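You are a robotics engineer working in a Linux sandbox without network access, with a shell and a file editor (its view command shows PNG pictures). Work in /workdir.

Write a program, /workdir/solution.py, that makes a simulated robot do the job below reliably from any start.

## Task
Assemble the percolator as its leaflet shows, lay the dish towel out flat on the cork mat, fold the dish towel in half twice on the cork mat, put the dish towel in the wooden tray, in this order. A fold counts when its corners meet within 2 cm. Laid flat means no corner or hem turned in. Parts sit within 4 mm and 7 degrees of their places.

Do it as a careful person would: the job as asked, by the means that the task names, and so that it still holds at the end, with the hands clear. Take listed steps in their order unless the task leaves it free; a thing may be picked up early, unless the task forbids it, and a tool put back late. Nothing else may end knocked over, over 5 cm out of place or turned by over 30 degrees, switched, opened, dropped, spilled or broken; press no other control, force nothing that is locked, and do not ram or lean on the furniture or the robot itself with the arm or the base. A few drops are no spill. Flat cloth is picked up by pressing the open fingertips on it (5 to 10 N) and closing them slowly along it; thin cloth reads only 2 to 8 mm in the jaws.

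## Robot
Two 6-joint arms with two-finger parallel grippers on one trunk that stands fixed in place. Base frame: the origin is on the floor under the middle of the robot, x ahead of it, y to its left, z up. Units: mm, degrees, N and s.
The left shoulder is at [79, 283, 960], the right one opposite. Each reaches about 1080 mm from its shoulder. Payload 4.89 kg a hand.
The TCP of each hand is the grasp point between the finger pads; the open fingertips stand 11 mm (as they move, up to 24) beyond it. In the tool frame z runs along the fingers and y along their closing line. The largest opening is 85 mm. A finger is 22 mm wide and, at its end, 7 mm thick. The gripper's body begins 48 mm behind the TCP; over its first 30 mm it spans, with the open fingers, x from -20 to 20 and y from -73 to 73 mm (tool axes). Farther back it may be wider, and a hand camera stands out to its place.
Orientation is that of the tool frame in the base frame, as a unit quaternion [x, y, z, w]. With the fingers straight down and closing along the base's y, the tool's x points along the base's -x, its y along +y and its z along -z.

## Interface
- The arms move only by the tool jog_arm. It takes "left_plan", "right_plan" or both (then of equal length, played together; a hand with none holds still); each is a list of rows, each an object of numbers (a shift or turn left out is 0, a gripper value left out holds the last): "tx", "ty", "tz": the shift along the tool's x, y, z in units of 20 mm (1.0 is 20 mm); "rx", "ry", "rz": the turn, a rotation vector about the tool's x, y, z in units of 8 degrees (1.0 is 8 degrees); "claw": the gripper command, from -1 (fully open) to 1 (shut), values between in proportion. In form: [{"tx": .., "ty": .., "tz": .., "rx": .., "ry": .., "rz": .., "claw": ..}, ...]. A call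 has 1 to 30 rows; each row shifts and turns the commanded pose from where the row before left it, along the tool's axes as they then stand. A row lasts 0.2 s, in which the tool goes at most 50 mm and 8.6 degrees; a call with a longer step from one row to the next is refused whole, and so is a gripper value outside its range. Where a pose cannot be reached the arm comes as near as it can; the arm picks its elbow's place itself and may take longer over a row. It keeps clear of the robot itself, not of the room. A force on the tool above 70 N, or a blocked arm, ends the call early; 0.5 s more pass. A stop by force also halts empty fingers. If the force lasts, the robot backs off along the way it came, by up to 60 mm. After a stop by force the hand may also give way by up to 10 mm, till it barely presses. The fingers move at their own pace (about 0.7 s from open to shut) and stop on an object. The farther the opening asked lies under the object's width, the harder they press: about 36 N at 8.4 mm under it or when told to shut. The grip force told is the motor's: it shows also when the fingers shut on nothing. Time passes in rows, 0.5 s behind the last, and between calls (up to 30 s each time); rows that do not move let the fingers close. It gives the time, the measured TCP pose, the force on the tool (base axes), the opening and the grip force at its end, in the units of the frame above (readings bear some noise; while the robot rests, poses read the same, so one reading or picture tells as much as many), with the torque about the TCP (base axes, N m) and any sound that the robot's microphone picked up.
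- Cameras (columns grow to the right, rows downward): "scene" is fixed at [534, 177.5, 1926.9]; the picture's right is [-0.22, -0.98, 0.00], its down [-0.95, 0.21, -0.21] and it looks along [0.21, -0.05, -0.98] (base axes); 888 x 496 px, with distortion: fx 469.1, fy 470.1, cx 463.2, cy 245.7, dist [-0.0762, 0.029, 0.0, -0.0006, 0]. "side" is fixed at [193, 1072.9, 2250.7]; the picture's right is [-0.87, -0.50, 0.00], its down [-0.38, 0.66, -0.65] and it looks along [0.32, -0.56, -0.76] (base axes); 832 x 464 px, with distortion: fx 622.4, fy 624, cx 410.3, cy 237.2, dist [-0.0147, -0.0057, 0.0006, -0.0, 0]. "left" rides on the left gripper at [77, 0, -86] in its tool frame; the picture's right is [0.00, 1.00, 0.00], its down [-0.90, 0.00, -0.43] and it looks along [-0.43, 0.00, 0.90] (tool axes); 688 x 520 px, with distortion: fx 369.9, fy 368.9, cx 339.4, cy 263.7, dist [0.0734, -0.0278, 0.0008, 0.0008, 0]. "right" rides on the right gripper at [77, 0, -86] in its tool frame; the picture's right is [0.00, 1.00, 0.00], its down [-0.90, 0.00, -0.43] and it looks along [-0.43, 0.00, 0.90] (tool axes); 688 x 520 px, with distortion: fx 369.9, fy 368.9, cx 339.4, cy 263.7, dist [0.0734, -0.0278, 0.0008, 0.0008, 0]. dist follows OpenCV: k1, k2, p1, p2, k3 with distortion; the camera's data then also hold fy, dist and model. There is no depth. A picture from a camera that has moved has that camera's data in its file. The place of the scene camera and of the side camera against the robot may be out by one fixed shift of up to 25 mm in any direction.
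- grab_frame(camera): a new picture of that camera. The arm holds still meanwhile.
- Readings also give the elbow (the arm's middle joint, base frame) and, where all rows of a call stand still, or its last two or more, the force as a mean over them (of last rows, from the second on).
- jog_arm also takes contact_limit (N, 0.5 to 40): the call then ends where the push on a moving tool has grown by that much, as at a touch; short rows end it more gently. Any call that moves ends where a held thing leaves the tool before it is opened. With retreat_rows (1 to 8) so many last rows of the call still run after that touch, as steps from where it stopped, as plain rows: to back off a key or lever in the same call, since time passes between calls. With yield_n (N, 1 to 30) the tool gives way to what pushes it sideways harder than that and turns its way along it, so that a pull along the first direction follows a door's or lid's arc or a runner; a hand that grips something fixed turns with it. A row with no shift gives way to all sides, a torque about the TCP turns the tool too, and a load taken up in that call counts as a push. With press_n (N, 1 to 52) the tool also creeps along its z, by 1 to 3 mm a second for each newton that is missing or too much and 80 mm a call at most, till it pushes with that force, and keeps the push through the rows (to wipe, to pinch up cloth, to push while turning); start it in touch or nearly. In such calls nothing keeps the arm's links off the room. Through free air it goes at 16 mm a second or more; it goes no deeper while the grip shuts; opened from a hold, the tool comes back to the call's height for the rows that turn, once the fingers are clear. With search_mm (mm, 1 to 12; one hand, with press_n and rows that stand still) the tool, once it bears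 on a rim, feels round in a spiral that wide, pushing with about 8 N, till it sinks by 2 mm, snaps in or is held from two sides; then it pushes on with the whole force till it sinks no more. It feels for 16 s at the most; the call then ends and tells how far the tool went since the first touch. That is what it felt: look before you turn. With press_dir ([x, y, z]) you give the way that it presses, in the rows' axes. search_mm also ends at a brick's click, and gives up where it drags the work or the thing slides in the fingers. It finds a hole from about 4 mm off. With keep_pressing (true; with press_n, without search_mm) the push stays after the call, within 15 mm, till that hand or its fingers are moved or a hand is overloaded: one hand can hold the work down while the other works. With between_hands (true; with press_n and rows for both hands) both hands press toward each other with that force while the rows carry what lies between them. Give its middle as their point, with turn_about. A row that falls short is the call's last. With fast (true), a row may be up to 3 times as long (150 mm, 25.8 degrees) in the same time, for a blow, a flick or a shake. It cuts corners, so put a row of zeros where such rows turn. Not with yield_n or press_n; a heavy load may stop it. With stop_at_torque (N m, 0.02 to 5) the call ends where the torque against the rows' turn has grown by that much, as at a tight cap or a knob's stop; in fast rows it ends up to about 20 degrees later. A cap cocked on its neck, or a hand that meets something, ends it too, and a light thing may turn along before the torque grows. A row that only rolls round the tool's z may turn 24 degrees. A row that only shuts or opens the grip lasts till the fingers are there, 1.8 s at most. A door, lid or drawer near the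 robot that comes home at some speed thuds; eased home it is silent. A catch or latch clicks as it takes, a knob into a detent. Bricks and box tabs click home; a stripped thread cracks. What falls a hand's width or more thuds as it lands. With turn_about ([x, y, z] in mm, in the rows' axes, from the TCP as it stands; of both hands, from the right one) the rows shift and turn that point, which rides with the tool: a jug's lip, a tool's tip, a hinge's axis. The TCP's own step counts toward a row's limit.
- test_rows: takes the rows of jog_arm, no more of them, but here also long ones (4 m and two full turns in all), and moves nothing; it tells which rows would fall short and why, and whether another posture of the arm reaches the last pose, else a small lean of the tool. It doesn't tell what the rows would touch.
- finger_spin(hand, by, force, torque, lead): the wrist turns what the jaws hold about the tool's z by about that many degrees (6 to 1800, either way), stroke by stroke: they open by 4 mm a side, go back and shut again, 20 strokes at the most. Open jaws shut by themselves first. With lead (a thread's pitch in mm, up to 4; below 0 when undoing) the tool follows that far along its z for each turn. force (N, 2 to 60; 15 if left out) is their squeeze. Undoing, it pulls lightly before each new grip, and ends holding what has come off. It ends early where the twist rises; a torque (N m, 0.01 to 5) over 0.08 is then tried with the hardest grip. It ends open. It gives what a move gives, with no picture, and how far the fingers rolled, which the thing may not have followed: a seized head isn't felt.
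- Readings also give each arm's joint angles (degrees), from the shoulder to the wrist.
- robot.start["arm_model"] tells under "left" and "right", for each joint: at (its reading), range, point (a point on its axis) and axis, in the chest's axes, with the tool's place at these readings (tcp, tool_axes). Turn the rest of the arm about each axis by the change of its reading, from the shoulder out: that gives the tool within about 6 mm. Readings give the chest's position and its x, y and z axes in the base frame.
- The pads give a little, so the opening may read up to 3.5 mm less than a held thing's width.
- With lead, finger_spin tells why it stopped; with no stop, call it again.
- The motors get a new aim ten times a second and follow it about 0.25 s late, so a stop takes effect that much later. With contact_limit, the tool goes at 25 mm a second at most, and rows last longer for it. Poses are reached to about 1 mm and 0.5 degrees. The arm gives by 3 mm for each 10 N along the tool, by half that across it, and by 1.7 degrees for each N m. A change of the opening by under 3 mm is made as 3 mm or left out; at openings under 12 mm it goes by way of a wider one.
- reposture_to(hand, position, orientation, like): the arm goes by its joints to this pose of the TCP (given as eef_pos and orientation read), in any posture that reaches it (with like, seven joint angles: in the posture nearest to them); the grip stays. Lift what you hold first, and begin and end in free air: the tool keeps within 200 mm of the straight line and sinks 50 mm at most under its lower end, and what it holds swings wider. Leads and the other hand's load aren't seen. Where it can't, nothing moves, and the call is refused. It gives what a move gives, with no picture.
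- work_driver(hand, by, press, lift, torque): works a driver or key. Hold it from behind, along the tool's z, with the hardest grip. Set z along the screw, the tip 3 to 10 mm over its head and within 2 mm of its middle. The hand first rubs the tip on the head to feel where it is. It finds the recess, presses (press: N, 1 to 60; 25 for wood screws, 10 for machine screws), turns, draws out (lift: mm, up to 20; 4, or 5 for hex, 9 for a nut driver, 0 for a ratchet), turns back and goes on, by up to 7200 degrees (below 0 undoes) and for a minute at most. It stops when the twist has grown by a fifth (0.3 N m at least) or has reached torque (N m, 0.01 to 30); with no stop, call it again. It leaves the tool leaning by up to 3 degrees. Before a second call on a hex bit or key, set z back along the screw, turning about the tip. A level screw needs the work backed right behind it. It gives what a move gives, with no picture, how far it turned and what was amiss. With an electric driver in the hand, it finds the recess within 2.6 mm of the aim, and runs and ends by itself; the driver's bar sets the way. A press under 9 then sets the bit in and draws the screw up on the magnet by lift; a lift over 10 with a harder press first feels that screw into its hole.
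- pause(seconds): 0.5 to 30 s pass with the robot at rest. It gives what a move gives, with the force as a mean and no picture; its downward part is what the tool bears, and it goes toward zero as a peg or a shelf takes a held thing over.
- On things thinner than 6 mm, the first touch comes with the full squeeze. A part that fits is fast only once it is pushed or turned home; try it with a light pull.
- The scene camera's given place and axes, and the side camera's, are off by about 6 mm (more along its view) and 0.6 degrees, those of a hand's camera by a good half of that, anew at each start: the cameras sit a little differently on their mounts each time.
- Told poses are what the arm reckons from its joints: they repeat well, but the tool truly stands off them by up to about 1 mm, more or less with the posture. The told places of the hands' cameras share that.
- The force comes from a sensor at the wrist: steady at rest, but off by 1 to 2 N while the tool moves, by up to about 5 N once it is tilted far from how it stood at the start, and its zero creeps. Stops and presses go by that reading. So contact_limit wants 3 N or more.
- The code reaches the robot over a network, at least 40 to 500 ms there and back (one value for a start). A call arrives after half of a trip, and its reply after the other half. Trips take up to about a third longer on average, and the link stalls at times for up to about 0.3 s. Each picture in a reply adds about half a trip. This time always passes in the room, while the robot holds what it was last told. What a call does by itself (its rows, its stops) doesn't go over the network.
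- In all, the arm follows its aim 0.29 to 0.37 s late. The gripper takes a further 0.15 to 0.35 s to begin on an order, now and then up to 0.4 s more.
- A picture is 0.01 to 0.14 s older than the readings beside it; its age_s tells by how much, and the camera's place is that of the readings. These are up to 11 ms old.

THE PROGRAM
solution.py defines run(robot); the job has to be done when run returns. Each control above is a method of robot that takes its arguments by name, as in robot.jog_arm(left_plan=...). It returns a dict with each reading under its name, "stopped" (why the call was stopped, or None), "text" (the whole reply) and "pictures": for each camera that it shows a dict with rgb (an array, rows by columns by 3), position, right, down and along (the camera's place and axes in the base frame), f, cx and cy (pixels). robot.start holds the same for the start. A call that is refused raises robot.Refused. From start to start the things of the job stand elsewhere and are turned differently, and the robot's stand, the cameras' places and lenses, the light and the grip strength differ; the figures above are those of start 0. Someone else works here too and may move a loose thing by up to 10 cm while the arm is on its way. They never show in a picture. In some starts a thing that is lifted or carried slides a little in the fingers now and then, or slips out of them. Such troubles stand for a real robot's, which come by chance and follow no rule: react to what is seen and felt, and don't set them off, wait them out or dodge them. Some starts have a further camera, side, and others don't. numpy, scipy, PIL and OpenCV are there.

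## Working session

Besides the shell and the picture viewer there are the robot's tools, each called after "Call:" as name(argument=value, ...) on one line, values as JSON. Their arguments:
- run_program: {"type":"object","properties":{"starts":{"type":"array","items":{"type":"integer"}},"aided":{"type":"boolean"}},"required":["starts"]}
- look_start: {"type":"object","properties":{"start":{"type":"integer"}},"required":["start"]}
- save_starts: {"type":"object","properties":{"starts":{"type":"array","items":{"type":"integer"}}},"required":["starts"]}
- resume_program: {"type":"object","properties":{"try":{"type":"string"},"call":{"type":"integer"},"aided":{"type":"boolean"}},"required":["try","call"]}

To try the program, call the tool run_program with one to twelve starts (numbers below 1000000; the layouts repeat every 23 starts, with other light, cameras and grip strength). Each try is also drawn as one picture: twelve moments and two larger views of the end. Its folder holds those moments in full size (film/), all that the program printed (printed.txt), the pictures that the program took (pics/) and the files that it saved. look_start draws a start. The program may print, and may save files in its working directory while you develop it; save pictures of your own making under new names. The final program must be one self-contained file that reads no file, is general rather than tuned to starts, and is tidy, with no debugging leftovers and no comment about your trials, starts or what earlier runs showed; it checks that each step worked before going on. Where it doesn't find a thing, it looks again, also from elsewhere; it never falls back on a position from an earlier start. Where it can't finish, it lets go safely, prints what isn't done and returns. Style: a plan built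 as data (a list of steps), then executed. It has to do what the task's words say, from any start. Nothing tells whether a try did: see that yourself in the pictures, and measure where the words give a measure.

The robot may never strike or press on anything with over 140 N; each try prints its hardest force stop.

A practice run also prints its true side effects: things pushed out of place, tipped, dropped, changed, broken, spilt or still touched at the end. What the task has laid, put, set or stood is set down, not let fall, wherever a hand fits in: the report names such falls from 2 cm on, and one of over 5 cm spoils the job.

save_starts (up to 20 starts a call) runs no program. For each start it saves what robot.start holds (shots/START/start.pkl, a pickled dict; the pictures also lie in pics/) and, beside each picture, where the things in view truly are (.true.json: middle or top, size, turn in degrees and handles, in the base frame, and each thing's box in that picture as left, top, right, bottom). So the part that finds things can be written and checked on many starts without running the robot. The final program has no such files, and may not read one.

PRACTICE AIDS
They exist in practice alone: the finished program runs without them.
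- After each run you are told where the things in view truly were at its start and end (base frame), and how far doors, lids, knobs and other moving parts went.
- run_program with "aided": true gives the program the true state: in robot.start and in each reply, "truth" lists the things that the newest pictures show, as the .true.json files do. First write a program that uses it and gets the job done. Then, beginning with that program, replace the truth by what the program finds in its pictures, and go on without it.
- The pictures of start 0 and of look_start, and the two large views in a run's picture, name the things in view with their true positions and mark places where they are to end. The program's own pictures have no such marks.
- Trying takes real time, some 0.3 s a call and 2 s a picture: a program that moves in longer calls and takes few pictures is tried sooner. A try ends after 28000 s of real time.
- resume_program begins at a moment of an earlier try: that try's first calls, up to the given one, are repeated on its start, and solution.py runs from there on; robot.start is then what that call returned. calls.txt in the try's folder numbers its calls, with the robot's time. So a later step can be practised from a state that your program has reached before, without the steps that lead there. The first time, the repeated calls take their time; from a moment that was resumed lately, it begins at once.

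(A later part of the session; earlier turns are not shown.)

```bash
cd /workdir && cat p/50_towel.py
```

```text
# ---------------------------------------------------------------- handling the towel

HANG_HEIGHT = 1500.0
EMPTY_GRIP, JAMMED_GRIP = 0.8, 14.0
PINCH_OPENING = 42.0
OVERHANG, TIP_OVERHANG, PRESS_INSET = 18.0, 22.0, 34.0
FLAP_LENGTH = TOWEL_LENGTH * TOWEL_WIDTH / np.hypot(TOWEL_LENGTH, TOWEL_WIDTH)


def through(pairs):
    """Each hand's way through a list of poses for both hands."""
    return {hand: [poses[hand] for poses in pairs] for hand in SIDE}


class Towel:
    """Spreading, folding and stowing the towel."""

    def __init__(self, arms, table):
        self.arms, self.table = arms, table
        self.spot = self.seen = self.seen_at = None
        self.open_side = self.open_end = None
        self.stalled = False

    @property
    def middle(self):
        """Where the towel is spread: on the mat, toward the side away from the percolator."""
        return self.table.mat.middle + (-35, -45)

    def view(self):
        """The towel from above, sought where it was left and then farther to both sides."""
        if self.seen_at is self.arms.state:
            return self.seen
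        spot = self.middle if self.spot is None else self.spot
        for middle in (spot, self.middle - (0, 300), self.middle + (0, 260)):
            for height in (LOOK_HEIGHT, LOOK_HEIGHT + 130):
                seen = LyingTowel(self.table.overview(middle, height), middle, self.table.mat_z + 2)
                if seen.area and (seen.whole or height > LOOK_HEIGHT):
                    self.seen, self.seen_at, self.spot = seen, self.arms.state, seen.middle
                    note_seen(self.arms, seen)
                    return seen
                middle = seen.middle
        raise Trouble("the towel was not found")

    def expect(self, form):
        seen = self.view()
        if not seen.lies_as(form):
            raise Spoiled(f"the towel does not lie {form.name}")
        return seen

    def holds(self, hand):
        return EMPTY_GRIP < self.arms.opening(hand) < JAMMED_GRIP

    def check_hold(self, hands):
        note_towel(self.arms, "held")
        for hand in hands:
            if not self.holds(hand):
                raise Trouble(f"the {hand} hand has no cloth in its fingers")

    def pinch(self, grips):
        """Pinches up a ridge of flat cloth with each hand at its (place, bearing of the camera).

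        Where reach asks for it, the hands lean alike about their closing lines, so that both fingertips bear.
        """
        def pose(hand, angle):
            place, camera = grips[hand]
            frame = lean(down(camera + 180), 180 + wrap(camera - 180, 180), angle)
            return by_fingertips(at(place, self.table.mat_z + 3.5), frame)

        angle = next((angle for angle in range(0, 25, 2)
                      if all(arm_plane(hand, *pose(hand, angle))[1] <= LONGEST_STRETCH - 2 for hand in grips)), 24)
        poses = {hand: pose(hand, angle) for hand in grips}
        self.arms.move({hand: [(place + 130 * UP, frame), (place + 25 * UP, frame)]
                        for hand, (place, frame) in poses.items()}, opening=PINCH_OPENING)
        self.arms.move(poses, pace=15)
        self.arms.pinch(grips)
        self.check_hold(grips)

    def let_go(self):
        """Lowers whatever cloth the hands hold onto the mat, opens them and lifts them clear."""
        for hand in sorted(SIDE, key=lambda hand: -self.arms.place(hand)[2]):
            if self.holds(hand) and self.arms.place(hand)[2] > self.table.mat_z + 70:
                self.lower(hand)
                self.spot = self.middle
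        self.arms.grip(SIDE, 45)
        self.arms.withdraw(self.table.mat_z + 190)

    def lower(self, hand):
        other, side = OTHER[hand], SIDE[hand]
        high = np.clip(self.arms.place(hand)[2], self.table.mat_z + 200, self.table.mat_z + 480)
        aside = at(self.middle + (-60, -side * 330), self.table.mat_z + 330)
        if self.holds(other):
            aside = at(self.middle + (0, -side * 150), self.table.mat_z + 45)
        self.arms.move({hand: [(at(self.middle + (60, side * 110), high), self.held(hand, 50)),
                               (at(self.middle + (0, side * 110), self.table.mat_z + 45), facing(hand))],
                        other: [(at(aside, min(high, aside[2] + 300)), self.held(other, 50)), (aside, facing(other))]})

    # -- from a heap to two corners

    def hang_pose(self, hand):
        place = at([self.middle[0], np.clip(self.table.mat.middle[1], -50, 40)], HANG_HEIGHT)
        return place, self.held(hand, 60, 25)

    @staticmethod
    def held(hand, tilt, inward=0):
        """The frame in which a hand holds hanging cloth: fingers tipped forward and turned inward."""
        yaw = -SIDE[hand] * inward
        return lean(facing(hand, yaw), yaw + 180, tilt)

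    @staticmethod
    def level_view(hand, point, inward, distance):
        frame = ahead(-SIDE[hand] * inward, 65)
        return point - distance * heading(-SIDE[hand] * inward) - frame @ CAMERA_PLACE, frame

    def hang_up(self, hand, first):
        """Raises the held towel, by way of the pose 'first', while the other hand turns to watch it."""
        place, frame = self.hang_pose(hand)
        watcher = OTHER[hand]
        self.arms.move({hand: [first, (place, frame)],
                        watcher: [self.arms.shifted(watcher, 0), self.level_view(watcher, at(place, 1080), 35, 400)]},
                       ramp=6, rest=4)
        self.spot = self.middle
        self.check_hold([hand])

    def lowest_corner(self, hand):
        """Where the hanging towel's lowest corner is, from level views of it."""
        guess, rays = at(self.arms.place(OTHER[hand]), 1080), []
        for inward, distance in ((35, 400), (55, 300), (15, 300), (45, 260), (25, 260)):
            self.arms.move({hand: self.level_view(hand, guess, inward, distance)}, rest=2, opening=FULL_OPENING)
            ray = hanging_tip(self.arms.look(hand), guess)
            if ray is None:
                continue
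            rays.append(ray)
            if len(rays) < 3:
                guess[2] = ray[0][2] + ray[1][2] * gap(guess, ray[0]) / np.hypot(*ray[1][:2])
                guess[2] = np.clip(guess[2], HANG_HEIGHT - 560, HANG_HEIGHT - 200)
                continue
            point, miss = min((meeting_point(some) for some in combinations(rays, 3)), key=lambda found: found[1])
            note("  tip", point, "miss %.1f" % miss, len(rays))
            if miss < 6 and gap(point, guess) < 160:
                return point
        raise Trouble("the hanging towel's lowest corner was not found")

    def take_lowest_corner(self, hand):
        """Grips that corner; gives the distance between the hands."""
        frame = ahead(-35 * SIDE[hand], 85)
        for above, beyond in ((16, -6), (20, 6), (27, 2)):
            place = self.lowest_corner(hand) + above * UP + beyond * frame[:, 2]
            note_towel(self.arms, "hanging")
            self.arms.move({hand: [(place - 110 * frame[:, 2], frame), (place, frame)]}, ramp=2, rest=1)
            self.arms.grip([hand], 0)
            if self.holds(hand):
                return float(np.linalg.norm(self.arms.place("left") - self.arms.place("right")))
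            self.arms.move({hand: self.arms.shifted(hand, -120 * frame[:, 2])}, opening=FULL_OPENING, rest=3)
        raise Trouble("the hanging corner could not be gripped")

    def hand_over(self, taker, span):
        """The taker becomes the upper hand; the other lets go below it."""
        giver, side = OTHER[taker], SIDE[taker]
        line, span = at(self.hang_pose(taker)[0], 1190), min(0.8 * span, 330)
        across = np.array([0.0, side, 0.0])
        self.arms.move({taker: [(line + span / 2 * across, self.held(taker, 70, 30)),
                                (line + 20 * across, self.held(taker, 60, 25))],
                        giver: [(line - span / 2 * across, self.held(giver, 60, 30)),
                                (line + 20 * across - 0.7 * span * (across + UP), self.held(giver, 50, 30))]})
        self.arms.grip([giver], FULL_OPENING)
        self.hang_up(taker, self.arms.shifted(taker, 60 * UP))

    def pick_up(self):
        """Pinches the heap near its end, clear of the tray's walls, and hangs it up; gives the hand."""
        seen = self.view()
        reach = np.linalg.norm(seen.outline - seen.middle, axis=1) - 0.3 * (seen.outline[:, 0] - seen.middle[0])
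        edge = seen.outline[np.argmax(reach)]
        inward = unit(seen.grid.xy[seen.mask & (np.linalg.norm(seen.grid.xy - edge, axis=2) < 90)].mean(axis=0) - edge)
        places = seen.grid.xy[(seen.depth > min(14, 0.7 * seen.depth.max()))]
        unsafe = (np.abs(self.table.tray.beyond(places) + 4) < 50) | (places[:, 0] < self.table.front + 35)
        place = places[np.argmin(np.linalg.norm(places - edge - 54 * inward, axis=1) + 1000 * unsafe)]
        hand, frame = "left" if place[1] > 60 else "right", down(wrap(angle_of(inward), 180))
        aside = at(self.middle + (-150, -SIDE[hand] * 380), self.table.mat_z + 300)
        self.arms.move({OTHER[hand]: (aside, ahead(SIDE[hand] * 30, 40)),
                        hand: (at(place, self.table.mat_z + 150), frame)}, opening=54)
        self.arms.move({hand: (at(place, self.table.mat_z + 60), frame)})
        self.arms.move({hand: (at(place, self.table.mat_z + 10), frame)}, contact=4)
        self.arms.pinch([hand])
        self.check_hold([hand])
        self.hang_up(hand, self.arms.shifted(hand, 130 * UP))
        return hand

    def open_out(self):
        """Gets hold of two opposite corners; gives the distance between the hands."""
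        upper = self.pick_up()
        for turn_over in range(4):
            span = self.take_lowest_corner(OTHER[upper])
            note("  span", round(span))
            if turn_over > 0 and span > TOWEL_LENGTH:
                return span
            upper = OTHER[upper]
            self.hand_over(upper, span)
        raise Trouble("no two opposite corners were caught")

    # -- from two corners to flat

    def holding_line(self, x, y, height, span, tilt, cornered=()):
        """Both hands' poses, span apart about y, with the fingertips at this height over the mat.

        A hand that holds a corner caught hanging leans inward, so that the cloth leaves its fingers downward.
        """
        return {hand: by_fingertips(np.array([x, y + side * span / 2, self.table.mat_z + height]),
                                    lean(self.held(hand, tilt), -90 * side, 22 * (hand in cornered)))
                for hand, side in SIDE.items()}

    def draw_over_edge(self, lift, y, span, end, height, cornered=()):
        """Takes the towel through the poses 'lift', lets it hang before the table and draws it onto the mat.

        The table's edge keeps the trailing corners from tucking under.
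        """
        front = self.table.front
        lines = [self.holding_line(x, y, z, span, tilt, cornered) for x, z, tilt in (
            (front - 35, TOWEL_WIDTH + 25, 15), (front - 35, 130, 5), (front + 60, 55, -10),
            (end - 45, height + 10, -12), (end, height, -12))]
        self.arms.move(through(lift + lines[:1]), pace=36, ramp=4, rest=3)
        self.spot = self.middle
        note_towel(self.arms, "hung")
        self.arms.move(through(lines[1:]), pace=32, ramp=2)
        self.check_hold(SIDE)

    def lay_in_flaps(self, span):
        """Lays the towel down by its diagonal, so that its two flaps point to the robot."""
        line, y = self.hang_pose("left")[0], self.table.mat.middle[1] - 40
        apart = {hand: (np.array([line[0], line[1] + side * 170, 1250 if self.arms.place(hand)[2] > 1300 else 1120]),
                        self.held(hand, 62, 15)) for hand, side in SIDE.items()}
        level = self.holding_line(self.table.front + 110, y, 400, span + 12, 35, SIDE)
        self.draw_over_edge([apart, level], y, span + 12, self.table.front + FLAP_LENGTH + 22, 38, SIDE)

    def take_flap_corner(self):
        """One hand lets go, slides the upper flap's corner over the table's edge and grips it; gives that hand."""
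        z = self.table.mat_z + 2
        crease = at((self.arms.place("left") + self.arms.place("right")) / 2, z)
        hand = upper_flap(self.arms.look("scene"), crease)
        keeper, guess = OTHER[hand], crease[:2] + (-FLAP_LENGTH, 85 * SIDE[hand])
        self.arms.grip([hand], 35)
        self.arms.move({hand: self.arms.shifted(hand, 130 * UP)})
        self.arms.move({hand: viewpoint(at(guess + (50, 0), z), facing(hand), 330)}, rest=2, opening=FULL_OPENING)
        seen = LyingTowel([self.arms.look(hand)], guess + (50, 0), z, (150, 200))
        note_towel(self.arms, "flaps"); note("  flap", hand, guess, self.arms.place(keeper), [(t.place, round(t.angle), round(gap(t.place, self.arms.place(keeper)))) for t in (seen.tips() if seen.area else []) if gap(t.place, guess) < 130])
        tips = [tip for tip in (seen.tips() if seen.area else []) if gap(tip.place, guess) < 100 and tip.angle < 120
                and TOWEL_LENGTH - 70 < gap(tip.place, self.arms.place(keeper)) < TOWEL_LENGTH + 5]
        if not tips:
            raise Trouble("no corner of a flap lies free")
        tip = min(tips, key=lambda tip: gap(tip.place, guess) + tip.angle / 2)
        shift, inward = np.array([self.table.front - TIP_OVERHANG - tip.place[0], 0]), heading(tip.inward)[:2]
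        press = tip.place + (TIP_OVERHANG + PRESS_INSET - OVERHANG + 1) * inward / max(inward[0], 0.8)
        self.arms.move({keeper: self.arms.shifted(keeper, at(shift, -8))})
        self.slide({hand: [(press, facing(hand)), (press + shift, facing(hand))]})
        note_towel(self.arms, "slid")
        self.grip_faces({hand: tip.place[1] + 15 * inward[1]})
        return hand

    def raised(self, hand):
        """The pose that lifts cloth just gripped at the table's edge."""
        return by_fingertips(np.array([self.table.front, self.arms.place(hand)[1], self.table.mat_z + 130]),
                             self.held(hand, 50))

    def lay_by_hem(self, lift, span, cornered=()):
        """Draws the towel onto the mat by the long hem that the hands hold, and lets it go."""
        end = self.middle[0] + TOWEL_WIDTH / 2 - OVERHANG - 5
        self.draw_over_edge(lift, self.middle[1], span, end, 18, cornered)
        self.release(heading(0), 9)

    def unfold_flaps(self):
        """Lifts the upper flap's long hem high, so that the lower flap falls open, and lays the towel down."""
        hand = self.take_flap_corner()
        keeper, span = OTHER[hand], TOWEL_LENGTH - 34
        lift = [{hand: self.raised(hand), keeper: self.arms.shifted(keeper, np.array([-30, 0, 100]))},
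                self.holding_line(self.table.front + 50, self.middle[1], 480, span, 25, [keeper]),
                self.holding_line(self.table.front - 35, self.middle[1], 470, span, 15, [keeper])]
        self.lay_by_hem(lift, span, [keeper])

    def open_hem(self):
        """The ends of the near hem, if the towel lies open enough to be taken by it; else None."""
        if self.view().area < 0.6 * TOWEL_LENGTH * TOWEL_WIDTH:
            return None
        self.draw_in()
        seen = self.view()
        if seen.lies_as(ROUGHLY_FLAT) and abs(seen.rectangle().bearing) > 55:
            return self.ends(seen.corners(), near=True)
        return seen.near_hem()

    def turn_over(self):
        """Takes the near hem by its faces and spreads the towel again, the other side up."""
        corners = self.open_hem()
        if corners is None:
            raise Trouble("the towel's near hem does not lie open")
        ys = self.take_near_edge(corners, 16)
        self.grip_faces(ys)
        self.lay_by_hem([{hand: self.raised(hand) for hand in SIDE}], ys["left"] - ys["right"])

    def spread(self, attempt):
        """Works the towel flat: by two opposite corners, then by one long hem, then by the other."""
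        if self.stalled or self.open_hem() is None:
            self.stalled = False
            self.lay_in_flaps(self.open_out())
            self.unfold_flaps()
        for form in (FLAT, FLAT, FLAT, NEARLY_FLAT):
            self.turn_over()
            if self.view().lies_as(form):
                return
        self.stalled = True
        raise Trouble("the towel would not lie flat")

    # -- taking an edge by its faces

    def slide(self, ways, opening=0.0, force=7):
        """Presses the fingertips on the cloth and slides it; each way is a list of (place, frame)."""
        def poses(way, height):
            return [by_fingertips(at(place, self.table.mat_z + height), frame, opening) for place, frame in way]

        self.arms.move({hand: poses(way[:1], 110) + poses(way[:1], 35) for hand, way in ways.items()}, opening=opening)
        self.arms.move({hand: poses(way[:1], 6) for hand, way in ways.items()}, pace=15)
        self.arms.move({hand: poses(way[1:], 6) for hand, way in ways.items()}, pace=12, press=force, rest=1)
        self.arms.move({hand: self.arms.shifted(hand, 60 * UP) for hand in ways})

    def draw_in(self):
        """Draws cloth that hangs over the table's front edge back onto the top, by its far corners."""
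        for _ in range(2):
            seen = self.view()
            if seen.outline[:, 0].min() < self.table.front:
                places = seen.grid.xy[seen.depth > 22]
                corners = {hand: places[np.argmax(places @ (1, 2 * side))] for hand, side in SIDE.items()}
                note("  draw in", corners)
                self.slide({hand: [(place, facing(hand)), (place + (38, 0), facing(hand))]
                            for hand, place in corners.items()})

    def splayed(self, hand, tilt, splay):
        """The frame for an edge that runs along y, the wrist set outward by splay."""
        return lean(self.held(hand, 90, splay), 0, 90 - tilt)

    def grip_faces(self, ys, splay=0):
        """Grips, at these y, the cloth that hangs over the table's front edge."""
        def way(hand, tilt):
            frame = self.splayed(hand, tilt, splay)
            tips = np.array([self.table.front - 1 - splay / 6, ys[hand], self.table.mat_z - 2])
            return [by_fingertips(tips + (-40, 0, 75), self.splayed(hand, 45, splay)),
                    by_fingertips(tips - 40 * frame[:, 2], frame), by_fingertips(tips, frame)]

        def flattest(hand):
            ways = [way(hand, tilt) for tilt in range(80, 49, -2)]
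            return next((w for w in ways if max(arm_plane(hand, *pose)[2] for pose in w) < SHARPEST_BEND), ways[-1])

        self.arms.move({hand: flattest(hand) for hand in ys}, pace=30, opening=64)
        self.arms.grip(ys, 0)
        self.check_hold(ys)

    def take_near_edge(self, corners, inset):
        """Slides the edge between two corners over the table's front and grips it near both ends."""
        along = unit(corners["left"] - corners["right"])
        inward = np.array([along[1], -along[0]])
        middle, half = (corners["left"] + corners["right"]) / 2, gap(*corners.values()) / 2 - inset
        goal = np.array([self.table.front - OVERHANG, middle[1]])
        self.slide({hand: [(middle + side * half * along + PRESS_INSET * inward, facing(hand, angle_of(inward))),
                           (goal + (PRESS_INSET, side * (half + 1)), facing(hand))] for hand, side in SIDE.items()})
        self.spot = self.spot + goal - middle
        note_towel(self.arms, "slid")
        return {hand: middle[1] + side * half for hand, side in SIDE.items()}

    @staticmethod
    def ends(corners, near):
        """The left and the right one of the two near or the two far corners."""
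        pair = sorted(sorted(corners, key=lambda corner: corner[0], reverse=not near)[:2], key=lambda corner: -corner[1])
        return dict(zip(SIDE, pair))

    def release(self, way, drop=-5):
        """Opens the fingers on an edge just laid down and strokes it flat along the way, sinking by drop."""
        note_towel(self.arms, "laid")
        self.arms.move({hand: self.arms.shifted(hand, 3 * UP) for hand in SIDE}, opening=18, rest=3)
        self.arms.move({hand: [self.arms.shifted(hand, 30 * way - (drop + 3) * UP), self.arms.shifted(hand, 38 * way + 80 * UP)]
                        for hand in SIDE}, pace=25)

    # -- folding

    def fold_once(self, attempt):
        """Lifts the towel along its middle line, so that it hangs in half, and lays it down."""
        seen = self.expect(NEARLY_FLAT)
        shape = seen.rectangle()
        far = "left" if shape.middle[1] > 0 else "right"
        way = heading(90 * SIDE[far])
        near, away = (self.ends(seen.corners(), near) for near in (True, False))
        crease, span = angle_of(near["left"] + away["left"] - near["right"] - away["right"]) - 90, shape.width - 50
        note("  crease", round(crease, 2), round(wrap(shape.bearing + 90, 180), 2), round(angle_of(away["left"] + away["right"] - near["left"] - near["right"]), 2))
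        middle, hanging = at(shape.middle, self.table.mat_z), shape.length / 2 - 8

        def pair(point, bearing, tilt=0, reach=span + 1):
            frame = lean(down(bearing), angle_of(way), tilt)
            return {hand: by_fingertips(point + (1 if hand == far else -1) * reach / 2 * heading(bearing), frame) for hand in SIDE}

        self.arms.move(through([pair(middle + (-30, 0, 200), -45 * -SIDE[far], 0, span + 70),
                                pair(middle + (-30, 0, 160), crease, 0, span + 20)]), opening=PINCH_OPENING)
        self.pinch({hand: (shape.middle + (1 if hand == far else -1) * span / 2 * heading(crease)[:2], crease + 180)
                    for hand in SIDE})
        self.spot = np.array([self.table.mat.middle[0] - MAT_SIZE[0] / 2 + TOWEL_WIDTH / 2 + 10, 55 * SIDE[far]])
        self.open_side = -SIDE[far]
        end = at(self.spot, self.table.mat_z + 8) + (shape.length / 4 - PINCH_OPENING / 2) * way
        stations = [end - back * way + height * UP for back, height in (
            (hanging + 66, hanging + 4), (hanging + 48, hanging - 15), (hanging - 10, hanging - 27), (30, 26), (0, 0))]
        top = hanging + 22
        self.arms.move(through([pair(middle + (-12, 0, 0.55 * top), crease), pair(middle + (-20, 0, top), crease, 10),
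                                pair(stations[0] + 8 * UP, 0, 30)]), pace=30, ramp=3, rest=2)
        self.check_hold(SIDE)
        self.arms.move(through([pair(station, 0, tilt) for station, tilt in zip(stations, (30, 30, 30, 30, 35))]), pace=30, ramp=2)
        note_towel(self.arms, "laid")
        self.arms.move({hand: self.arms.shifted(hand, 5 * UP) for hand in SIDE}, opening=24, rest=2)
        self.arms.move({hand: [self.arms.shifted(hand, 25 * way + 10 * UP), self.arms.shifted(hand, 40 * way + 90 * UP)]
                        for hand in SIDE})
        self.arms.move(through([pair(at(self.spot + (-30, 0), self.table.mat_z + 230), 45 * SIDE[far], 0, span + 70)]))
        self.expect(HALVED)

    def fold_again(self, attempt):
        """Takes the near edge by its faces and carries it over onto the far one."""
        inset, depth = 22, OVERHANG - 2
        self.draw_in()
        ys = self.take_near_edge(self.ends(self.expect(ROUGHLY_HALVED).corners(), near=True), inset)
        goals = self.ends(self.view().corners(), near=False)
        self.grip_faces(ys, 9)
        along = unit(goals["left"] - goals["right"])
        onward = np.array([along[1], -along[0], 0])
        goal = (goals["left"] + goals["right"]) / 2 - (depth + 1) * onward[:2] + 4 * self.open_side * along
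        half, ways = (ys["left"] - ys["right"]) / 2, {}
        for hand, side in SIDE.items():
            start = np.array([self.table.front - 2, ys[hand], self.table.mat_z])
            end = at(goal + side * half * along, self.table.mat_z + 9)
            ways[hand] = [by_fingertips(start + part * (end - start) + height * UP, self.splayed(hand, tilt, 9))
                          for part, height, tilt in zip((.12, .3, .5, .72, .9, 1), (45, 90, 118, 95, 50, 0), (55, 30, 5, -12, -12, -12))]
        self.arms.move(ways, pace=22, ramp=2)
        self.release(onward)
        self.spot = (goals["left"] + goals["right"]) / 2 - (TOWEL_WIDTH / 4, 0)
        self.open_end = 90.0 * self.open_side
        self.expect(QUARTERED)

    # -- into the tray

    def bundle(self):
        """The folded towel's outline; the bearing of its open end is kept up to date."""
        shape = self.expect(QUARTERED).rectangle()
        self.open_end += wrap(shape.bearing - self.open_end, 180)
        return shape

    def draw_open_end(self, shape, x):
        """Draws the bundle by its open end, in a curve, till that end faces the robot at this x; gives its y."""
        outward, bend = heading(self.open_end)[:2], wrap(180 - self.open_end)
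        start = shape.middle + (shape.length / 2 - PRESS_INSET) * outward
        goal = np.array([x + PRESS_INSET, shape.middle[1] + (shape.length / 2 + abs(bend) / 2) * outward[1]])
        pull = start + gap(start, goal) * 0.4 * outward, goal + (gap(start, goal) * 0.4, 0)
        way = []
        for part in np.linspace(0, 1, 6):
            weights = [(1 - part) ** 3, 3 * (1 - part) ** 2 * part, 3 * (1 - part) * part ** 2, part ** 3]
            way.append((weights @ np.array([start, *pull, goal]), down(-bend * (1 - min(1, 1.25 * part)))))
        self.arms.move({"left": (at(self.middle + (-170, 440), self.table.mat_z + 300), facing("left"))})
        self.slide({"right": way}, FULL_OPENING)
        self.spot, self.open_end = goal + (shape.length / 2 - PRESS_INSET, 0), self.open_end + 0.6 * bend
        note_towel(self.arms, "slid")
        return goal[1]

    def lay_in_tray(self, y, length, offset):
        """Carries the bundle by the end held at this y and trails it into the tray.

        A short drag with the fingers nearly level evens out the layers, which fan out when they are bent.
        """
        floor, free = self.table.mat_z - MAT_THICKNESS + TRAY_FLOOR, length - OVERHANG + 2
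        edge, far = np.array([self.table.front, y, floor]), at(self.table.tray.middle + (length / 2, offset), floor)
        way = [by_fingertips(place + (x, 0, z), self.held("right", tilt)) for place, x, z, tilt in (
            (edge, 40, 120, 55), (edge, 150, free + 63, 30), (far, 2, free + 63, 25), (far, 2, free + 5, 25),
            (far, -18, free - 22, 25), (far, 18 - free, 54, 68), (far, 14 - free, 35, 50), (far, 11 - free, 14, 30))]
        self.arms.move({"right": way[:2]}, pace=28, ramp=3, rest=1)
        self.check_hold(["right"])
        self.spot = self.table.tray.middle
        self.arms.move({"right": way[2]}, pace=28, ramp=4, rest=3)
        self.check_hold(["right"])
        self.arms.move({"right": way[3:6]}, pace=22, ramp=2, rest=1)
        note_towel(self.arms, "level")
        self.arms.move({"right": way[6:]}, pace=15, ramp=2)
        self.check_hold(["right"])
        self.arms.move({"right": self.arms.shifted("right", 3 * UP)}, opening=18, rest=3)
        self.arms.move({"right": [self.arms.shifted("right", np.array(shift)) for shift in ([-22, 0, 14], [-30, 0, 120])]},
                       pace=20)

    def stow(self, attempt):
        """Turns the bundle's open end to the robot, takes all four layers there and lays it in the tray."""
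        tray, shape = self.table.tray, self.bundle()
        if tray.beyond(self.seen.outline).min() < 5:
            raise Spoiled("the towel has fallen on the tray")
        if abs(wrap(180 - self.open_end)) > 25:
            self.draw_open_end(shape, self.table.front + 40)
            shape = self.bundle()
        offset = 14 * self.open_side; note("  offset", offset)
        y = self.draw_open_end(shape, self.table.front - OVERHANG) + offset
        self.grip_faces({"right": y})
        self.lay_in_tray(y, shape.length, offset)
        self.arms.move({"right": (at(tray.middle + (-10, 20), LOOK_HEIGHT - 30), facing("right"))},
                       rest=2, opening=FULL_OPENING)
        seen = LyingTowel([self.arms.look("right")], tray.middle, self.table.mat_z + 9, (190, 160), on_wood=True)
        if seen.area: note_seen(self.arms, seen)
        if not (seen.area and seen.lies_as(STOWED) and tray.beyond(seen.outline).max() < -5):
            raise Spoiled("the towel does not lie folded inside the tray")
```

```bash
cd /workdir && cat p/10_shot.py p/20_towel_sight.py
```

```text
# ---------------------------------------------------------------- pictures

CAMERA_PLACE = np.array([77.0, 0.0, -86.0])
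CAMERA_AXIS = np.array([-0.431, 0.0, 0.902])
CAMERA_FRAME = np.stack([[0.0, 1.0, 0.0], np.cross(CAMERA_AXIS, [0, 1, 0]), CAMERA_AXIS], axis=1)


def viewpoint(target, frame, distance):
    """The tool pose that has the target in the middle of the hand camera's picture."""
    return np.asarray(target, float) - frame @ (CAMERA_PLACE + distance * CAMERA_AXIS), frame


class Grid:
    """A level raster about a middle: rows run along x, columns along y."""

    def __init__(self, middle, half_x, half_y, step):
        self.step = step
        self.origin = np.array([middle[0] - half_x, middle[1] - half_y], float)
        self.shape = (int(2 * half_x / step) + 1, int(2 * half_y / step) + 1)
        self.xy = self.place(np.stack(np.indices(self.shape), axis=-1))

    def place(self, cell):
        return self.origin + np.asarray(cell, float) * self.step

    def cell(self, point):
        return (np.asarray(point, float)[..., :2] - self.origin) / self.step

    def points(self, z):
        return np.dstack([self.xy, np.full(self.shape, float(z))])

    def read(self, layer, points):
        cells = np.moveaxis(self.cell(points), -1, 0)
        return ndimage.map_coordinates(layer.astype(np.float32), cells, order=1)

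    def disc(self, radius):
        size = 2 * max(1, int(round(radius / self.step))) + 1
        return cv2.getStructuringElement(cv2.MORPH_ELLIPSE, (size, size))


class Shot:
    """A camera's picture; mount is that camera's measured turn (degrees) and shift (mm)."""

    def __init__(self, picture, camera, mount):
        self.camera, self.mount = camera, mount
        self.rgb = np.asarray(picture["rgb"], np.float32)
        self.told_place = np.array(picture["position"], float)
        axes = np.stack([picture[name] for name in ("right", "down", "along")], axis=1)
        self.told_frame = Rotation.from_matrix(axes).as_matrix()
        self.focal = np.array([picture["f"], picture.get("fy", picture["f"])], float)
        self.middle = np.array([picture["cx"], picture["cy"]], float)
        self.distortion = np.array(picture.get("dist", np.zeros(5)), float)
        self.free = np.ones(self.rgb.shape[:2], np.uint8)

    def pose(self, mount=None):
        mount = self.mount if mount is None else mount
        frame = self.told_frame @ Rotation.from_rotvec(mount[:3], degrees=True).as_matrix()
        return self.told_place + self.told_frame @ mount[3:], frame

    def project(self, points):
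        place, frame = self.pose()
        local = (np.asarray(points, float) - place) @ frame
        depth = np.maximum(local[..., 2], 1e-3)
        x, y = np.clip(local[..., 0] / depth, -1.5, 1.5), np.clip(local[..., 1] / depth, -1.5, 1.5)
        k1, k2, p1, p2, k3 = self.distortion
        r = x * x + y * y
        radial = 1 + r * (k1 + r * (k2 + r * k3))
        bent = np.stack([x * radial + 2 * p1 * x * y + p2 * (r + 2 * x * x),
                         y * radial + 2 * p2 * x * y + p1 * (r + 2 * y * y)], axis=-1)
        return self.middle + self.focal * bent

    def rays(self, pixels):
        """The base-frame directions in which these pixels (column, row) look."""
        bent = (np.asarray(pixels, float).reshape(-1, 1, 2) - self.middle) / self.focal
        flat = cv2.undistortPoints(bent, np.eye(3), self.distortion).reshape(-1, 2)
        rays = np.column_stack([flat, np.ones(len(flat))]) @ self.pose()[1].T
        return rays / np.linalg.norm(rays, axis=1, keepdims=True)

    def mask_fingers(self, opening):
        """Marks the pixels that the hand's own fingers cover."""
        frame = self.told_frame @ CAMERA_FRAME.T
        place = self.told_place - frame @ CAMERA_PLACE
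        inner, tip = opening / 2 - 3, 28 - 13 * (opening / 85) ** 2
        for sign in (1, -1):
            for corners in ([(inner, tip), (inner + 16, tip), (inner + 23, -22), (inner, -22)],
                            [(inner, -20), (inner + 31, -20), (66, -70), (inner / 3, -70)]):
                box = np.array([[x, sign * y, z] for y, z in corners for x in (-15, 15)])
                pixels = self.project(place + box @ frame.T)
                cv2.fillConvexPoly(self.free, cv2.convexHull(pixels.astype(np.int32)), 0)

    def sample(self, points, fingers_too=False):
        """The colours at a 2D array of points, and which of them are in view."""
        pixels = self.project(points).astype(np.float32)
        colours = cv2.remap(self.rgb, pixels, None, cv2.INTER_LINEAR)
        return colours, cv2.remap(self.free | fingers_too, pixels, None, cv2.INTER_NEAREST) > 0


def tints(colours):
    """Log red/green and log green/blue: shade cancels out and a colour cast only shifts them."""
    logs = np.log(colours + 6)
    return logs[..., 0] - logs[..., 1], logs[..., 1] - logs[..., 2]


def cork_tints(shot):
    """The tints of the brown surfaces in a picture, to which all colours are referred."""
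    red, yellow = tints(cv2.blur(shot.rgb, (5, 5)))
    brown = (shot.free > 0) & (yellow > 0.4) & (red > 0.12) & (red < 0.7)
    if brown.sum() < 1500:
        return 0.37, 0.61
    return float(np.median(red[brown])), float(np.median(yellow[brown]))


class Layers:
    """A picture as seen from straight above, true to scale at one height."""

    def __init__(self, shot, grid, z):
        self.colours, self.seen = shot.sample(grid.points(z))
        red, yellow = tints(cv2.GaussianBlur(self.colours, (0, 0), 0.9 / grid.step))
        cork_red, cork_yellow = cork_tints(shot)
        self.red, self.yellow = red - cork_red, yellow - cork_yellow
        self.brown = self.seen & (self.yellow > -0.22) & (np.abs(self.red) < 0.28)
        self.green = self.seen & (self.red < -0.36) & (self.yellow > -0.55)
        self.grey = np.log(self.colours.mean(axis=2) + 6)


def mosaic(shots, grid, z):
    """Layers of several pictures joined: each place is taken from the steepest view of it."""
    views = [Layers(shot, grid, z) for shot in shots]
    offs = []
    for shot, view in zip(shots, views):
        inside = cv2.erode(view.seen.astype(np.uint8), grid.disc(3)) > 0
        place = shot.pose()[0]
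        offs.append(np.where(inside, np.linalg.norm(grid.xy - place[:2], axis=2) / (place[2] - z), np.inf))
    best, joined = np.argmin(offs, axis=0), views[0]
    for name in ("red", "yellow", "brown", "green", "grey"):
        setattr(joined, name, np.choose(best, [getattr(view, name) for view in views]))
    joined.seen = np.isfinite(np.min(offs, axis=0))
    for mask in (joined.brown, joined.green):
        mask &= joined.seen
    return joined


def peak(score):
    """The place of a score map's maximum, to a fraction of a cell; None if it lies on the border."""
    i, j = np.unravel_index(np.argmax(score), score.shape)
    if i in (0, score.shape[0] - 1) or j in (0, score.shape[1] - 1):
        return None
    lines = (score[i - 1:i + 2, j], score[i, j - 1:j + 2])
    return np.array([i, j]) + [0.5 * (a - c) / min(a - 2 * b + c, -1e-9) for a, b, c in lines]


# ---------------------------------------------------------------- camera calibration

def grain(shot, grid, z):
    """The cork's grain from above, and where the picture shows cork."""
    view = Layers(shot, grid, z)
    fine, coarse = (cv2.GaussianBlur(view.grey, (0, 0), s / grid.step) for s in (max(1.0, grid.step), 6))
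    return fine - coarse, cv2.erode(view.brown.astype(np.uint8), grid.disc(6)) > 0


def cork_height(first, second, middle):
    """How well the cork's grain agrees in two pictures of one camera at best, and at which height."""
    grid = Grid(middle, 300, 420, 2.0)
    best = (0.0, 0.0)
    for z in np.arange(620.0, 880.0, 5.0):
        (a, a_ok), (b, b_ok) = grain(first, grid, z), grain(second, grid, z)
        both = a_ok & b_ok
        if both.sum() > 3000:
            best = max(best, (float(np.corrcoef(a[both], b[both])[0, 1]), z))
    return best


def match_grain(shots, grid, z, reach):
    """Places on the cork that two pictures share, as (picture, picture, ray, ray) in camera axes."""
    half, search = int(20 / grid.step), int(reach / grid.step)
    views = [grain(shot, grid, z) for shot in shots]
    whole = [cv2.erode(ok.astype(np.uint8), np.ones((2 * half + 1,) * 2, np.uint8)) > 0 for _, ok in views]
    matches = []
    for a, b in combinations(range(len(shots)), 2):
        found = []
        for i in range(half + search, grid.shape[0] - half - search, 2 * half):
            for j in range(half + search, grid.shape[1] - half - search, 2 * half):
                if whole[a][i, j] and whole[b][i, j]:
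                    patch = views[a][0][i - half:i + half + 1, j - half:j + half + 1]
                    wide = half + search
                    area = views[b][0][i - wide:i + wide + 1, j - wide:j + wide + 1]
                    score = cv2.matchTemplate(area, patch, cv2.TM_CCOEFF_NORMED)
                    place = peak(score)
                    if place is not None and score.max() > 0.65:
                        found.append([grid.place([i, j]), grid.place(np.add([i, j], place - search))])
        if len(found) >= 4:
            ends = np.concatenate([found, np.full((len(found), 2, 1), z)], axis=2)
            rays = [(ends[:, k] - shots[n].pose()[0]) @ shots[n].pose()[1] for k, n in enumerate((a, b))]
            matches.append((shots[a], shots[b], *rays))
    return matches


def calibrate(shots, mounts, middle, z):
    """Fits both hand cameras' mounts (in place) and the mat's height to the cork's grain."""
    grid = Grid(middle, 230, 310, 0.8)

    def on_cork(shot, rays, values):
        place, frame = shot.pose(values[:6] if shot.camera == "left" else values[6:12])
        rays = rays @ frame.T
        return place[:2] + rays[:, :2] * (values[12] - place[2]) / rays[:, 2:]

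    def misfit(values, matches):
        apart = [(on_cork(a, rays_a, values) - on_cork(b, rays_b, values)).ravel()
                 for a, b, rays_a, rays_b in matches]
        return np.concatenate(apart + [values[:12] / np.tile([0.5] * 3 + [4.0] * 3, 2)])

    for reach in (16, 4):
        matches = match_grain(shots, grid, z, reach)
        if sum(len(match[2]) for match in matches) < 40:
            raise Trouble("the hand cameras could not be calibrated on the cork")
        start = np.concatenate([mounts["left"], mounts["right"], [z]])
        fit = least_squares(misfit, start, args=(matches,), loss="soft_l1", f_scale=0.7)
        mounts["left"][:], mounts["right"][:], z = fit.x[:6], fit.x[6:12], float(fit.x[12])
        note("calibrate", fit.x.round(2), len(fit.fun) // 2, np.percentile(np.abs(fit.fun), [50, 90]).round(2))
    return z


# ---------------------------------------------------------------- mat and tray

def find_rectangle(view, grid, size, inside, outside):
    """The middle and bearing at which a rectangle has 'inside' within its edges and 'outside' round them."""
    evidence = (inside.astype(np.float32) - outside.astype(np.float32))
    reach = int((np.hypot(*size) / 2 + 16) / grid.step)
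    padded = cv2.copyMakeBorder(evidence, reach, reach, reach, reach, cv2.BORDER_CONSTANT, value=0)
    offsets = (np.stack(np.indices((2 * reach + 1,) * 2), axis=-1) - reach) * grid.step

    def best_at(angle):
        beyond = np.maximum(np.abs(offsets @ heading(angle)[:2]) - size[0] / 2,
                            np.abs(offsets @ heading(angle + 90)[:2]) - size[1] / 2)
        template = np.clip(-beyond / grid.step, -1, 1) * (np.abs(beyond) < 12)
        score = cv2.matchTemplate(padded, template.astype(np.float32), cv2.TM_CCORR)
        place = peak(score)
        if place is None:
            return 0.0, None, angle
        return score.max() / np.abs(template).sum(), grid.place(place), angle

    coarse = max((best_at(angle) for angle in np.arange(-45, 46, 3.0)), key=lambda found: found[0])
    return max((best_at(coarse[2] + more) for more in np.arange(-2, 2.1, 0.5)), key=lambda found: found[0])



@dataclass
class Rectangle:
    """Something oblong that lies level; length is measured along the bearing."""
    middle: np.ndarray
    bearing: float
    length: float
    width: float

    def beyond(self, points):
        """How far points lie outside the edges (negative inside)."""
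        offsets = np.asarray(points, float)[..., :2] - self.middle[:2]
        return np.maximum(np.abs(offsets @ heading(self.bearing)[:2]) - self.length / 2,
                          np.abs(offsets @ heading(self.bearing + 90)[:2]) - self.width / 2)

    def corners(self):
        along, across = heading(self.bearing)[:2] * self.length / 2, heading(self.bearing + 90)[:2] * self.width / 2
        return self.middle[:2] + np.array([along + across, across - along, -along - across, along - across])


# ---------------------------------------------------------------- seeing the towel

TOWEL_LENGTH, TOWEL_WIDTH = 414.0, 293.0


def largest_patch(mask):
    count, labels, stats, _ = cv2.connectedComponentsWithStats(mask.astype(np.uint8))
    if count < 2:
        return np.zeros(mask.shape, bool)
    return labels == 1 + np.argmax(stats[1:, cv2.CC_STAT_AREA])


def border(mask):
    """The outer border of a mask's one patch, as (row, column) pairs."""
    lines, _ = cv2.findContours(mask.astype(np.uint8), cv2.RETR_EXTERNAL, cv2.CHAIN_APPROX_NONE)
    return max(lines, key=len)[:, 0, ::-1]


def weave(view, grid):
    """The stripes at each place as complex numbers: their strength, at four times their bearing."""
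    slope = sum(part * ndimage.gaussian_filter(view.red, 1.5 / grid.step, order=order)
                for part, order in ((1, (1, 0)), (1j, (0, 1))))
    return np.abs(slope) ** 2 * np.exp(4j * np.angle(slope))


@dataclass
class Tip:
    """A jutting corner of the outline: its place, the bearing that halves it and its angle."""
    place: np.ndarray
    inward: float
    angle: float


@dataclass(frozen=True)
class Form:
    """The outline of the towel in one state: its size, and how far sides and corners may be off."""
    name: str
    lengths: tuple
    widths: tuple
    stray: float
    bluntness: float


FLAT = Form("flat", (406, 422), (287, 301), 6, 6.5)
NEARLY_FLAT = Form("flat", (404, 424), (286, 303), 7, 12)
ROUGHLY_FLAT = Form("flat", (402, 424), (284, 303), 10, 20)
HALVED = Form("folded in half", (288, 304.5), (200, 214), 7, 9)
ROUGHLY_HALVED = Form("folded in half", (282, 318), (196, 217), 18, 18)
QUARTERED = Form("folded in four", (197, 221), (139, 160), 10, 16)
STOWED = Form("folded in four", (195, 221), (132, 160), 11, 18)


class LyingTowel:
    """The towel as the hand cameras see it from above; its area is 0 if they do not."""

    def __init__(self, shots, middle, z, half=(290, 400), on_wood=False):
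        self.grid = grid = Grid(middle, *half, 1.0)
        view = mosaic(shots, grid, z)
        red = cv2.morphologyEx((view.seen & (view.red > 0.4)).astype(np.uint8), cv2.MORPH_OPEN, grid.disc(1))
        if on_wood:
            cloth = cv2.morphologyEx(red, cv2.MORPH_CLOSE, grid.disc(12))
        else:
            cloth = view.seen & (view.red > -0.3) & ((view.yellow < -0.2) | (view.red > 0.45))
            cloth &= cv2.dilate(red, grid.disc(13)) > 0
        cloth = cv2.morphologyEx(cloth.astype(np.uint8), cv2.MORPH_OPEN, grid.disc(1))
        self.mask = ndimage.binary_fill_holes(largest_patch(cloth))
        self.area, self.middle = float(self.mask.sum()), middle
        if self.area < 4000:
            self.area = 0.0
            return
        self.outline = grid.place(border(self.mask))
        self.middle = grid.xy[self.mask].mean(axis=0)
        self.depth = ndimage.distance_transform_edt(self.mask)
        self.whole = bool(view.seen[cv2.dilate(self.mask.astype(np.uint8), grid.disc(4)) > 0].all())
        self.weave = np.angle(ndimage.gaussian_filter(weave(view, grid) * (self.depth > 5), 12))

    def depth_at(self, points):
        """How far inside the outline these points lie (0 outside)."""
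        return self.grid.read(self.depth, points)

    def tips(self):
        line, count = self.outline, len(self.outline)
        back, ahead_of = (np.roll(line, shift, axis=0) - line for shift in (28, -28))
        back, ahead_of = (np.arctan2(v[:, 1], v[:, 0]) for v in (back, ahead_of))
        opening = np.abs(wrap(np.degrees(ahead_of - back)))
        halving = np.degrees(np.angle(np.exp(1j * back) + np.exp(1j * ahead_of)))
        sharpest = ndimage.minimum_filter1d(opening + 1e-6 * np.arange(count), 41, mode="wrap")
        found = np.nonzero((opening + 1e-6 * np.arange(count) == sharpest) & (opening < 140))[0]
        return [Tip(line[k], halving[k], opening[k]) for k in found
                if self.depth_at([line[k] + 10 * heading(halving[k])[:2]])[0] > 0.5]

    def near_hem(self):
        """Both ends of a long hem that faces the robot and lies open, with the stripes along it; else None."""
        def merit(left, right):
            bearing = angle_of(left.place - right.place)
            if (not TOWEL_LENGTH - 28 < gap(left.place, right.place) < TOWEL_LENGTH + 18
                    or abs(bearing - 90) > 35 or max(left.angle, right.angle) > 135):
                return 0.0
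            line = np.linspace(left.place, right.place, 24)[3:-3]
            stripes = np.maximum(np.cos(self.weave - 4 * np.radians(bearing)), 0) ** 2 * self.mask
            inside, outside = (self.grid.read(stripes, line + depth * heading(bearing - 90)[:2]) for depth in (25, -24))
            return inside.mean() - outside.mean()

        best = max(permutations(self.tips(), 2), key=lambda tips: merit(*tips), default=None)
        note("  near hem", best and (round(merit(*best), 2), [(t.place, round(t.angle)) for t in best]))
        if best is None or merit(*best) < 0.6:
            return None
        squared = [min(self.corners(), key=partial(gap, tip.place)) for tip in best]
        return {hand: corner if gap(corner, tip.place) < 14 else tip.place
                for hand, corner, tip in zip(SIDE, squared, best)}

    def rectangle(self):
        """The rectangle that fits the outline best, its bearing along the longer sides."""
        middle, size, bearing = cv2.minAreaRect(self.outline.astype(np.float32))
        fit = least_squares(lambda v: Rectangle(v[:2], *v[2:]).beyond(self.outline), [*middle, bearing, *size],
                            loss="soft_l1", f_scale=2)
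        bearing, length, width = fit.x[2:] + [0, 1, 1]
        if length < width:
            bearing, length, width = bearing + 90, width, length
        return Rectangle(fit.x[:2], wrap(bearing, 180), length, width)

    def corners(self):
        """Where neighbouring sides meet, each side taken as straight over its last 100 mm."""
        box, found = self.rectangle().corners(), []
        for k, corner in enumerate(box):
            ways = [unit(box[(k + step) % 4] - corner) for step in (1, -1)]
            local = (self.outline - corner) @ np.transpose(ways)
            offsets = []
            for along, across in (local.T, local.T[::-1]):
                side = (along > 12) & (along < 100) & (across < np.minimum(along, 40))
                offsets.append(np.polyfit(along[side], across[side], 1)[1] if side.sum() > 20 else 0.0)
            found.append(corner + offsets[0] * ways[1] + offsets[1] * ways[0])
        return found

    def bluntness(self):
        """How far the outline stays short of each corner."""
        return [float(np.linalg.norm(self.outline - corner, axis=1).min()) for corner in self.corners()]

    def lies_as(self, form):
        shape = self.rectangle()
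        return (form.lengths[0] < shape.length < form.lengths[1] and form.widths[0] < shape.width < form.widths[1]
                and np.percentile(np.abs(shape.beyond(self.outline)), 97) < form.stray
                and max(self.bluntness()) < form.bluntness)


def upper_flap(shot, crease):
    """Of a towel doubled along its diagonal, the flaps before the crease: the side of the upper one's corner."""
    grid = Grid(crease - (75, 0, 0), 45, 70, 1.5)
    view = Layers(shot, grid, crease[2])
    cloth = cv2.erode((cv2.blur(view.red, (13, 13)) > 0.2).astype(np.uint8), grid.disc(6))
    note("  weave", np.round(np.degrees(np.angle((weave(view, grid) * cloth).sum())) / 4 % 90), cloth.mean().round(2))
    return "left" if (weave(view, grid) * cloth).sum().imag > 0 else "right"


def hanging_tip(shot, near):
    """The ray to the lowest point of the towel, which hangs about the upright line through 'near'."""
    red, yellow = tints(cv2.GaussianBlur(shot.rgb, (0, 0), 1.0))
    pale = (shot.free > 0) & (shot.rgb.min(axis=2) > 70) & (np.abs(red - yellow) < 0.2)
    cast_red, cast_yellow = (np.median(t[pale]) if pale.sum() > 2000 else 0.1 for t in (red, yellow))
    red, yellow = red - cast_red, yellow - cast_yellow
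    green = cv2.GaussianBlur(shot.rgb[..., 1], (0, 0), 0.7)
    sliver = green < 0.8 * cv2.morphologyEx(green, cv2.MORPH_CLOSE, np.ones((1, 45)))
    sure = largest_patch(cv2.morphologyEx(((shot.free > 0) & (red > 0.3) & (red - yellow > 0.4)).astype(np.uint8),
                                          cv2.MORPH_CLOSE, np.ones((15, 15))))
    cloth = ((red > 0.17) & (red - yellow > 0.15)) | (sliver & (red > 0.02) & (red - yellow > -0.06))
    cloth &= ndimage.distance_transform_edt(~sure) < 120
    cloth = cv2.morphologyEx(((cloth | sure) & (shot.free > 0)).astype(np.uint8), cv2.MORPH_CLOSE, np.ones((5, 5)))
    cloth = largest_patch(cloth)
    if cloth.sum() < 400:
        return None
    pixels = border(cloth)[:, ::-1]
    place, rays = shot.pose()[0], shot.rays(pixels)
    toward = at(np.asarray(near) - place, 0)
    heights = rays[:, 2] / np.maximum(rays @ unit(toward), 0.1)
    lowest = int(np.argmin(heights))
    column, row = pixels[lowest]
    cut_off = cv2.erode(shot.free, np.ones((9, 9)), borderValue=0)[row, column] == 0
    return None if cut_off else (place, rays[lowest])


def meeting_point(rays):
    """The point nearest to several rays, and its largest distance from one of them."""
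    across = [np.eye(3) - np.outer(way, way) for _, way in rays]
    point = np.linalg.solve(sum(across), sum(m @ place for m, (place, _) in zip(across, rays)))
    return point, max(np.linalg.norm(m @ (point - place)) for m, (place, _) in zip(across, rays))
```

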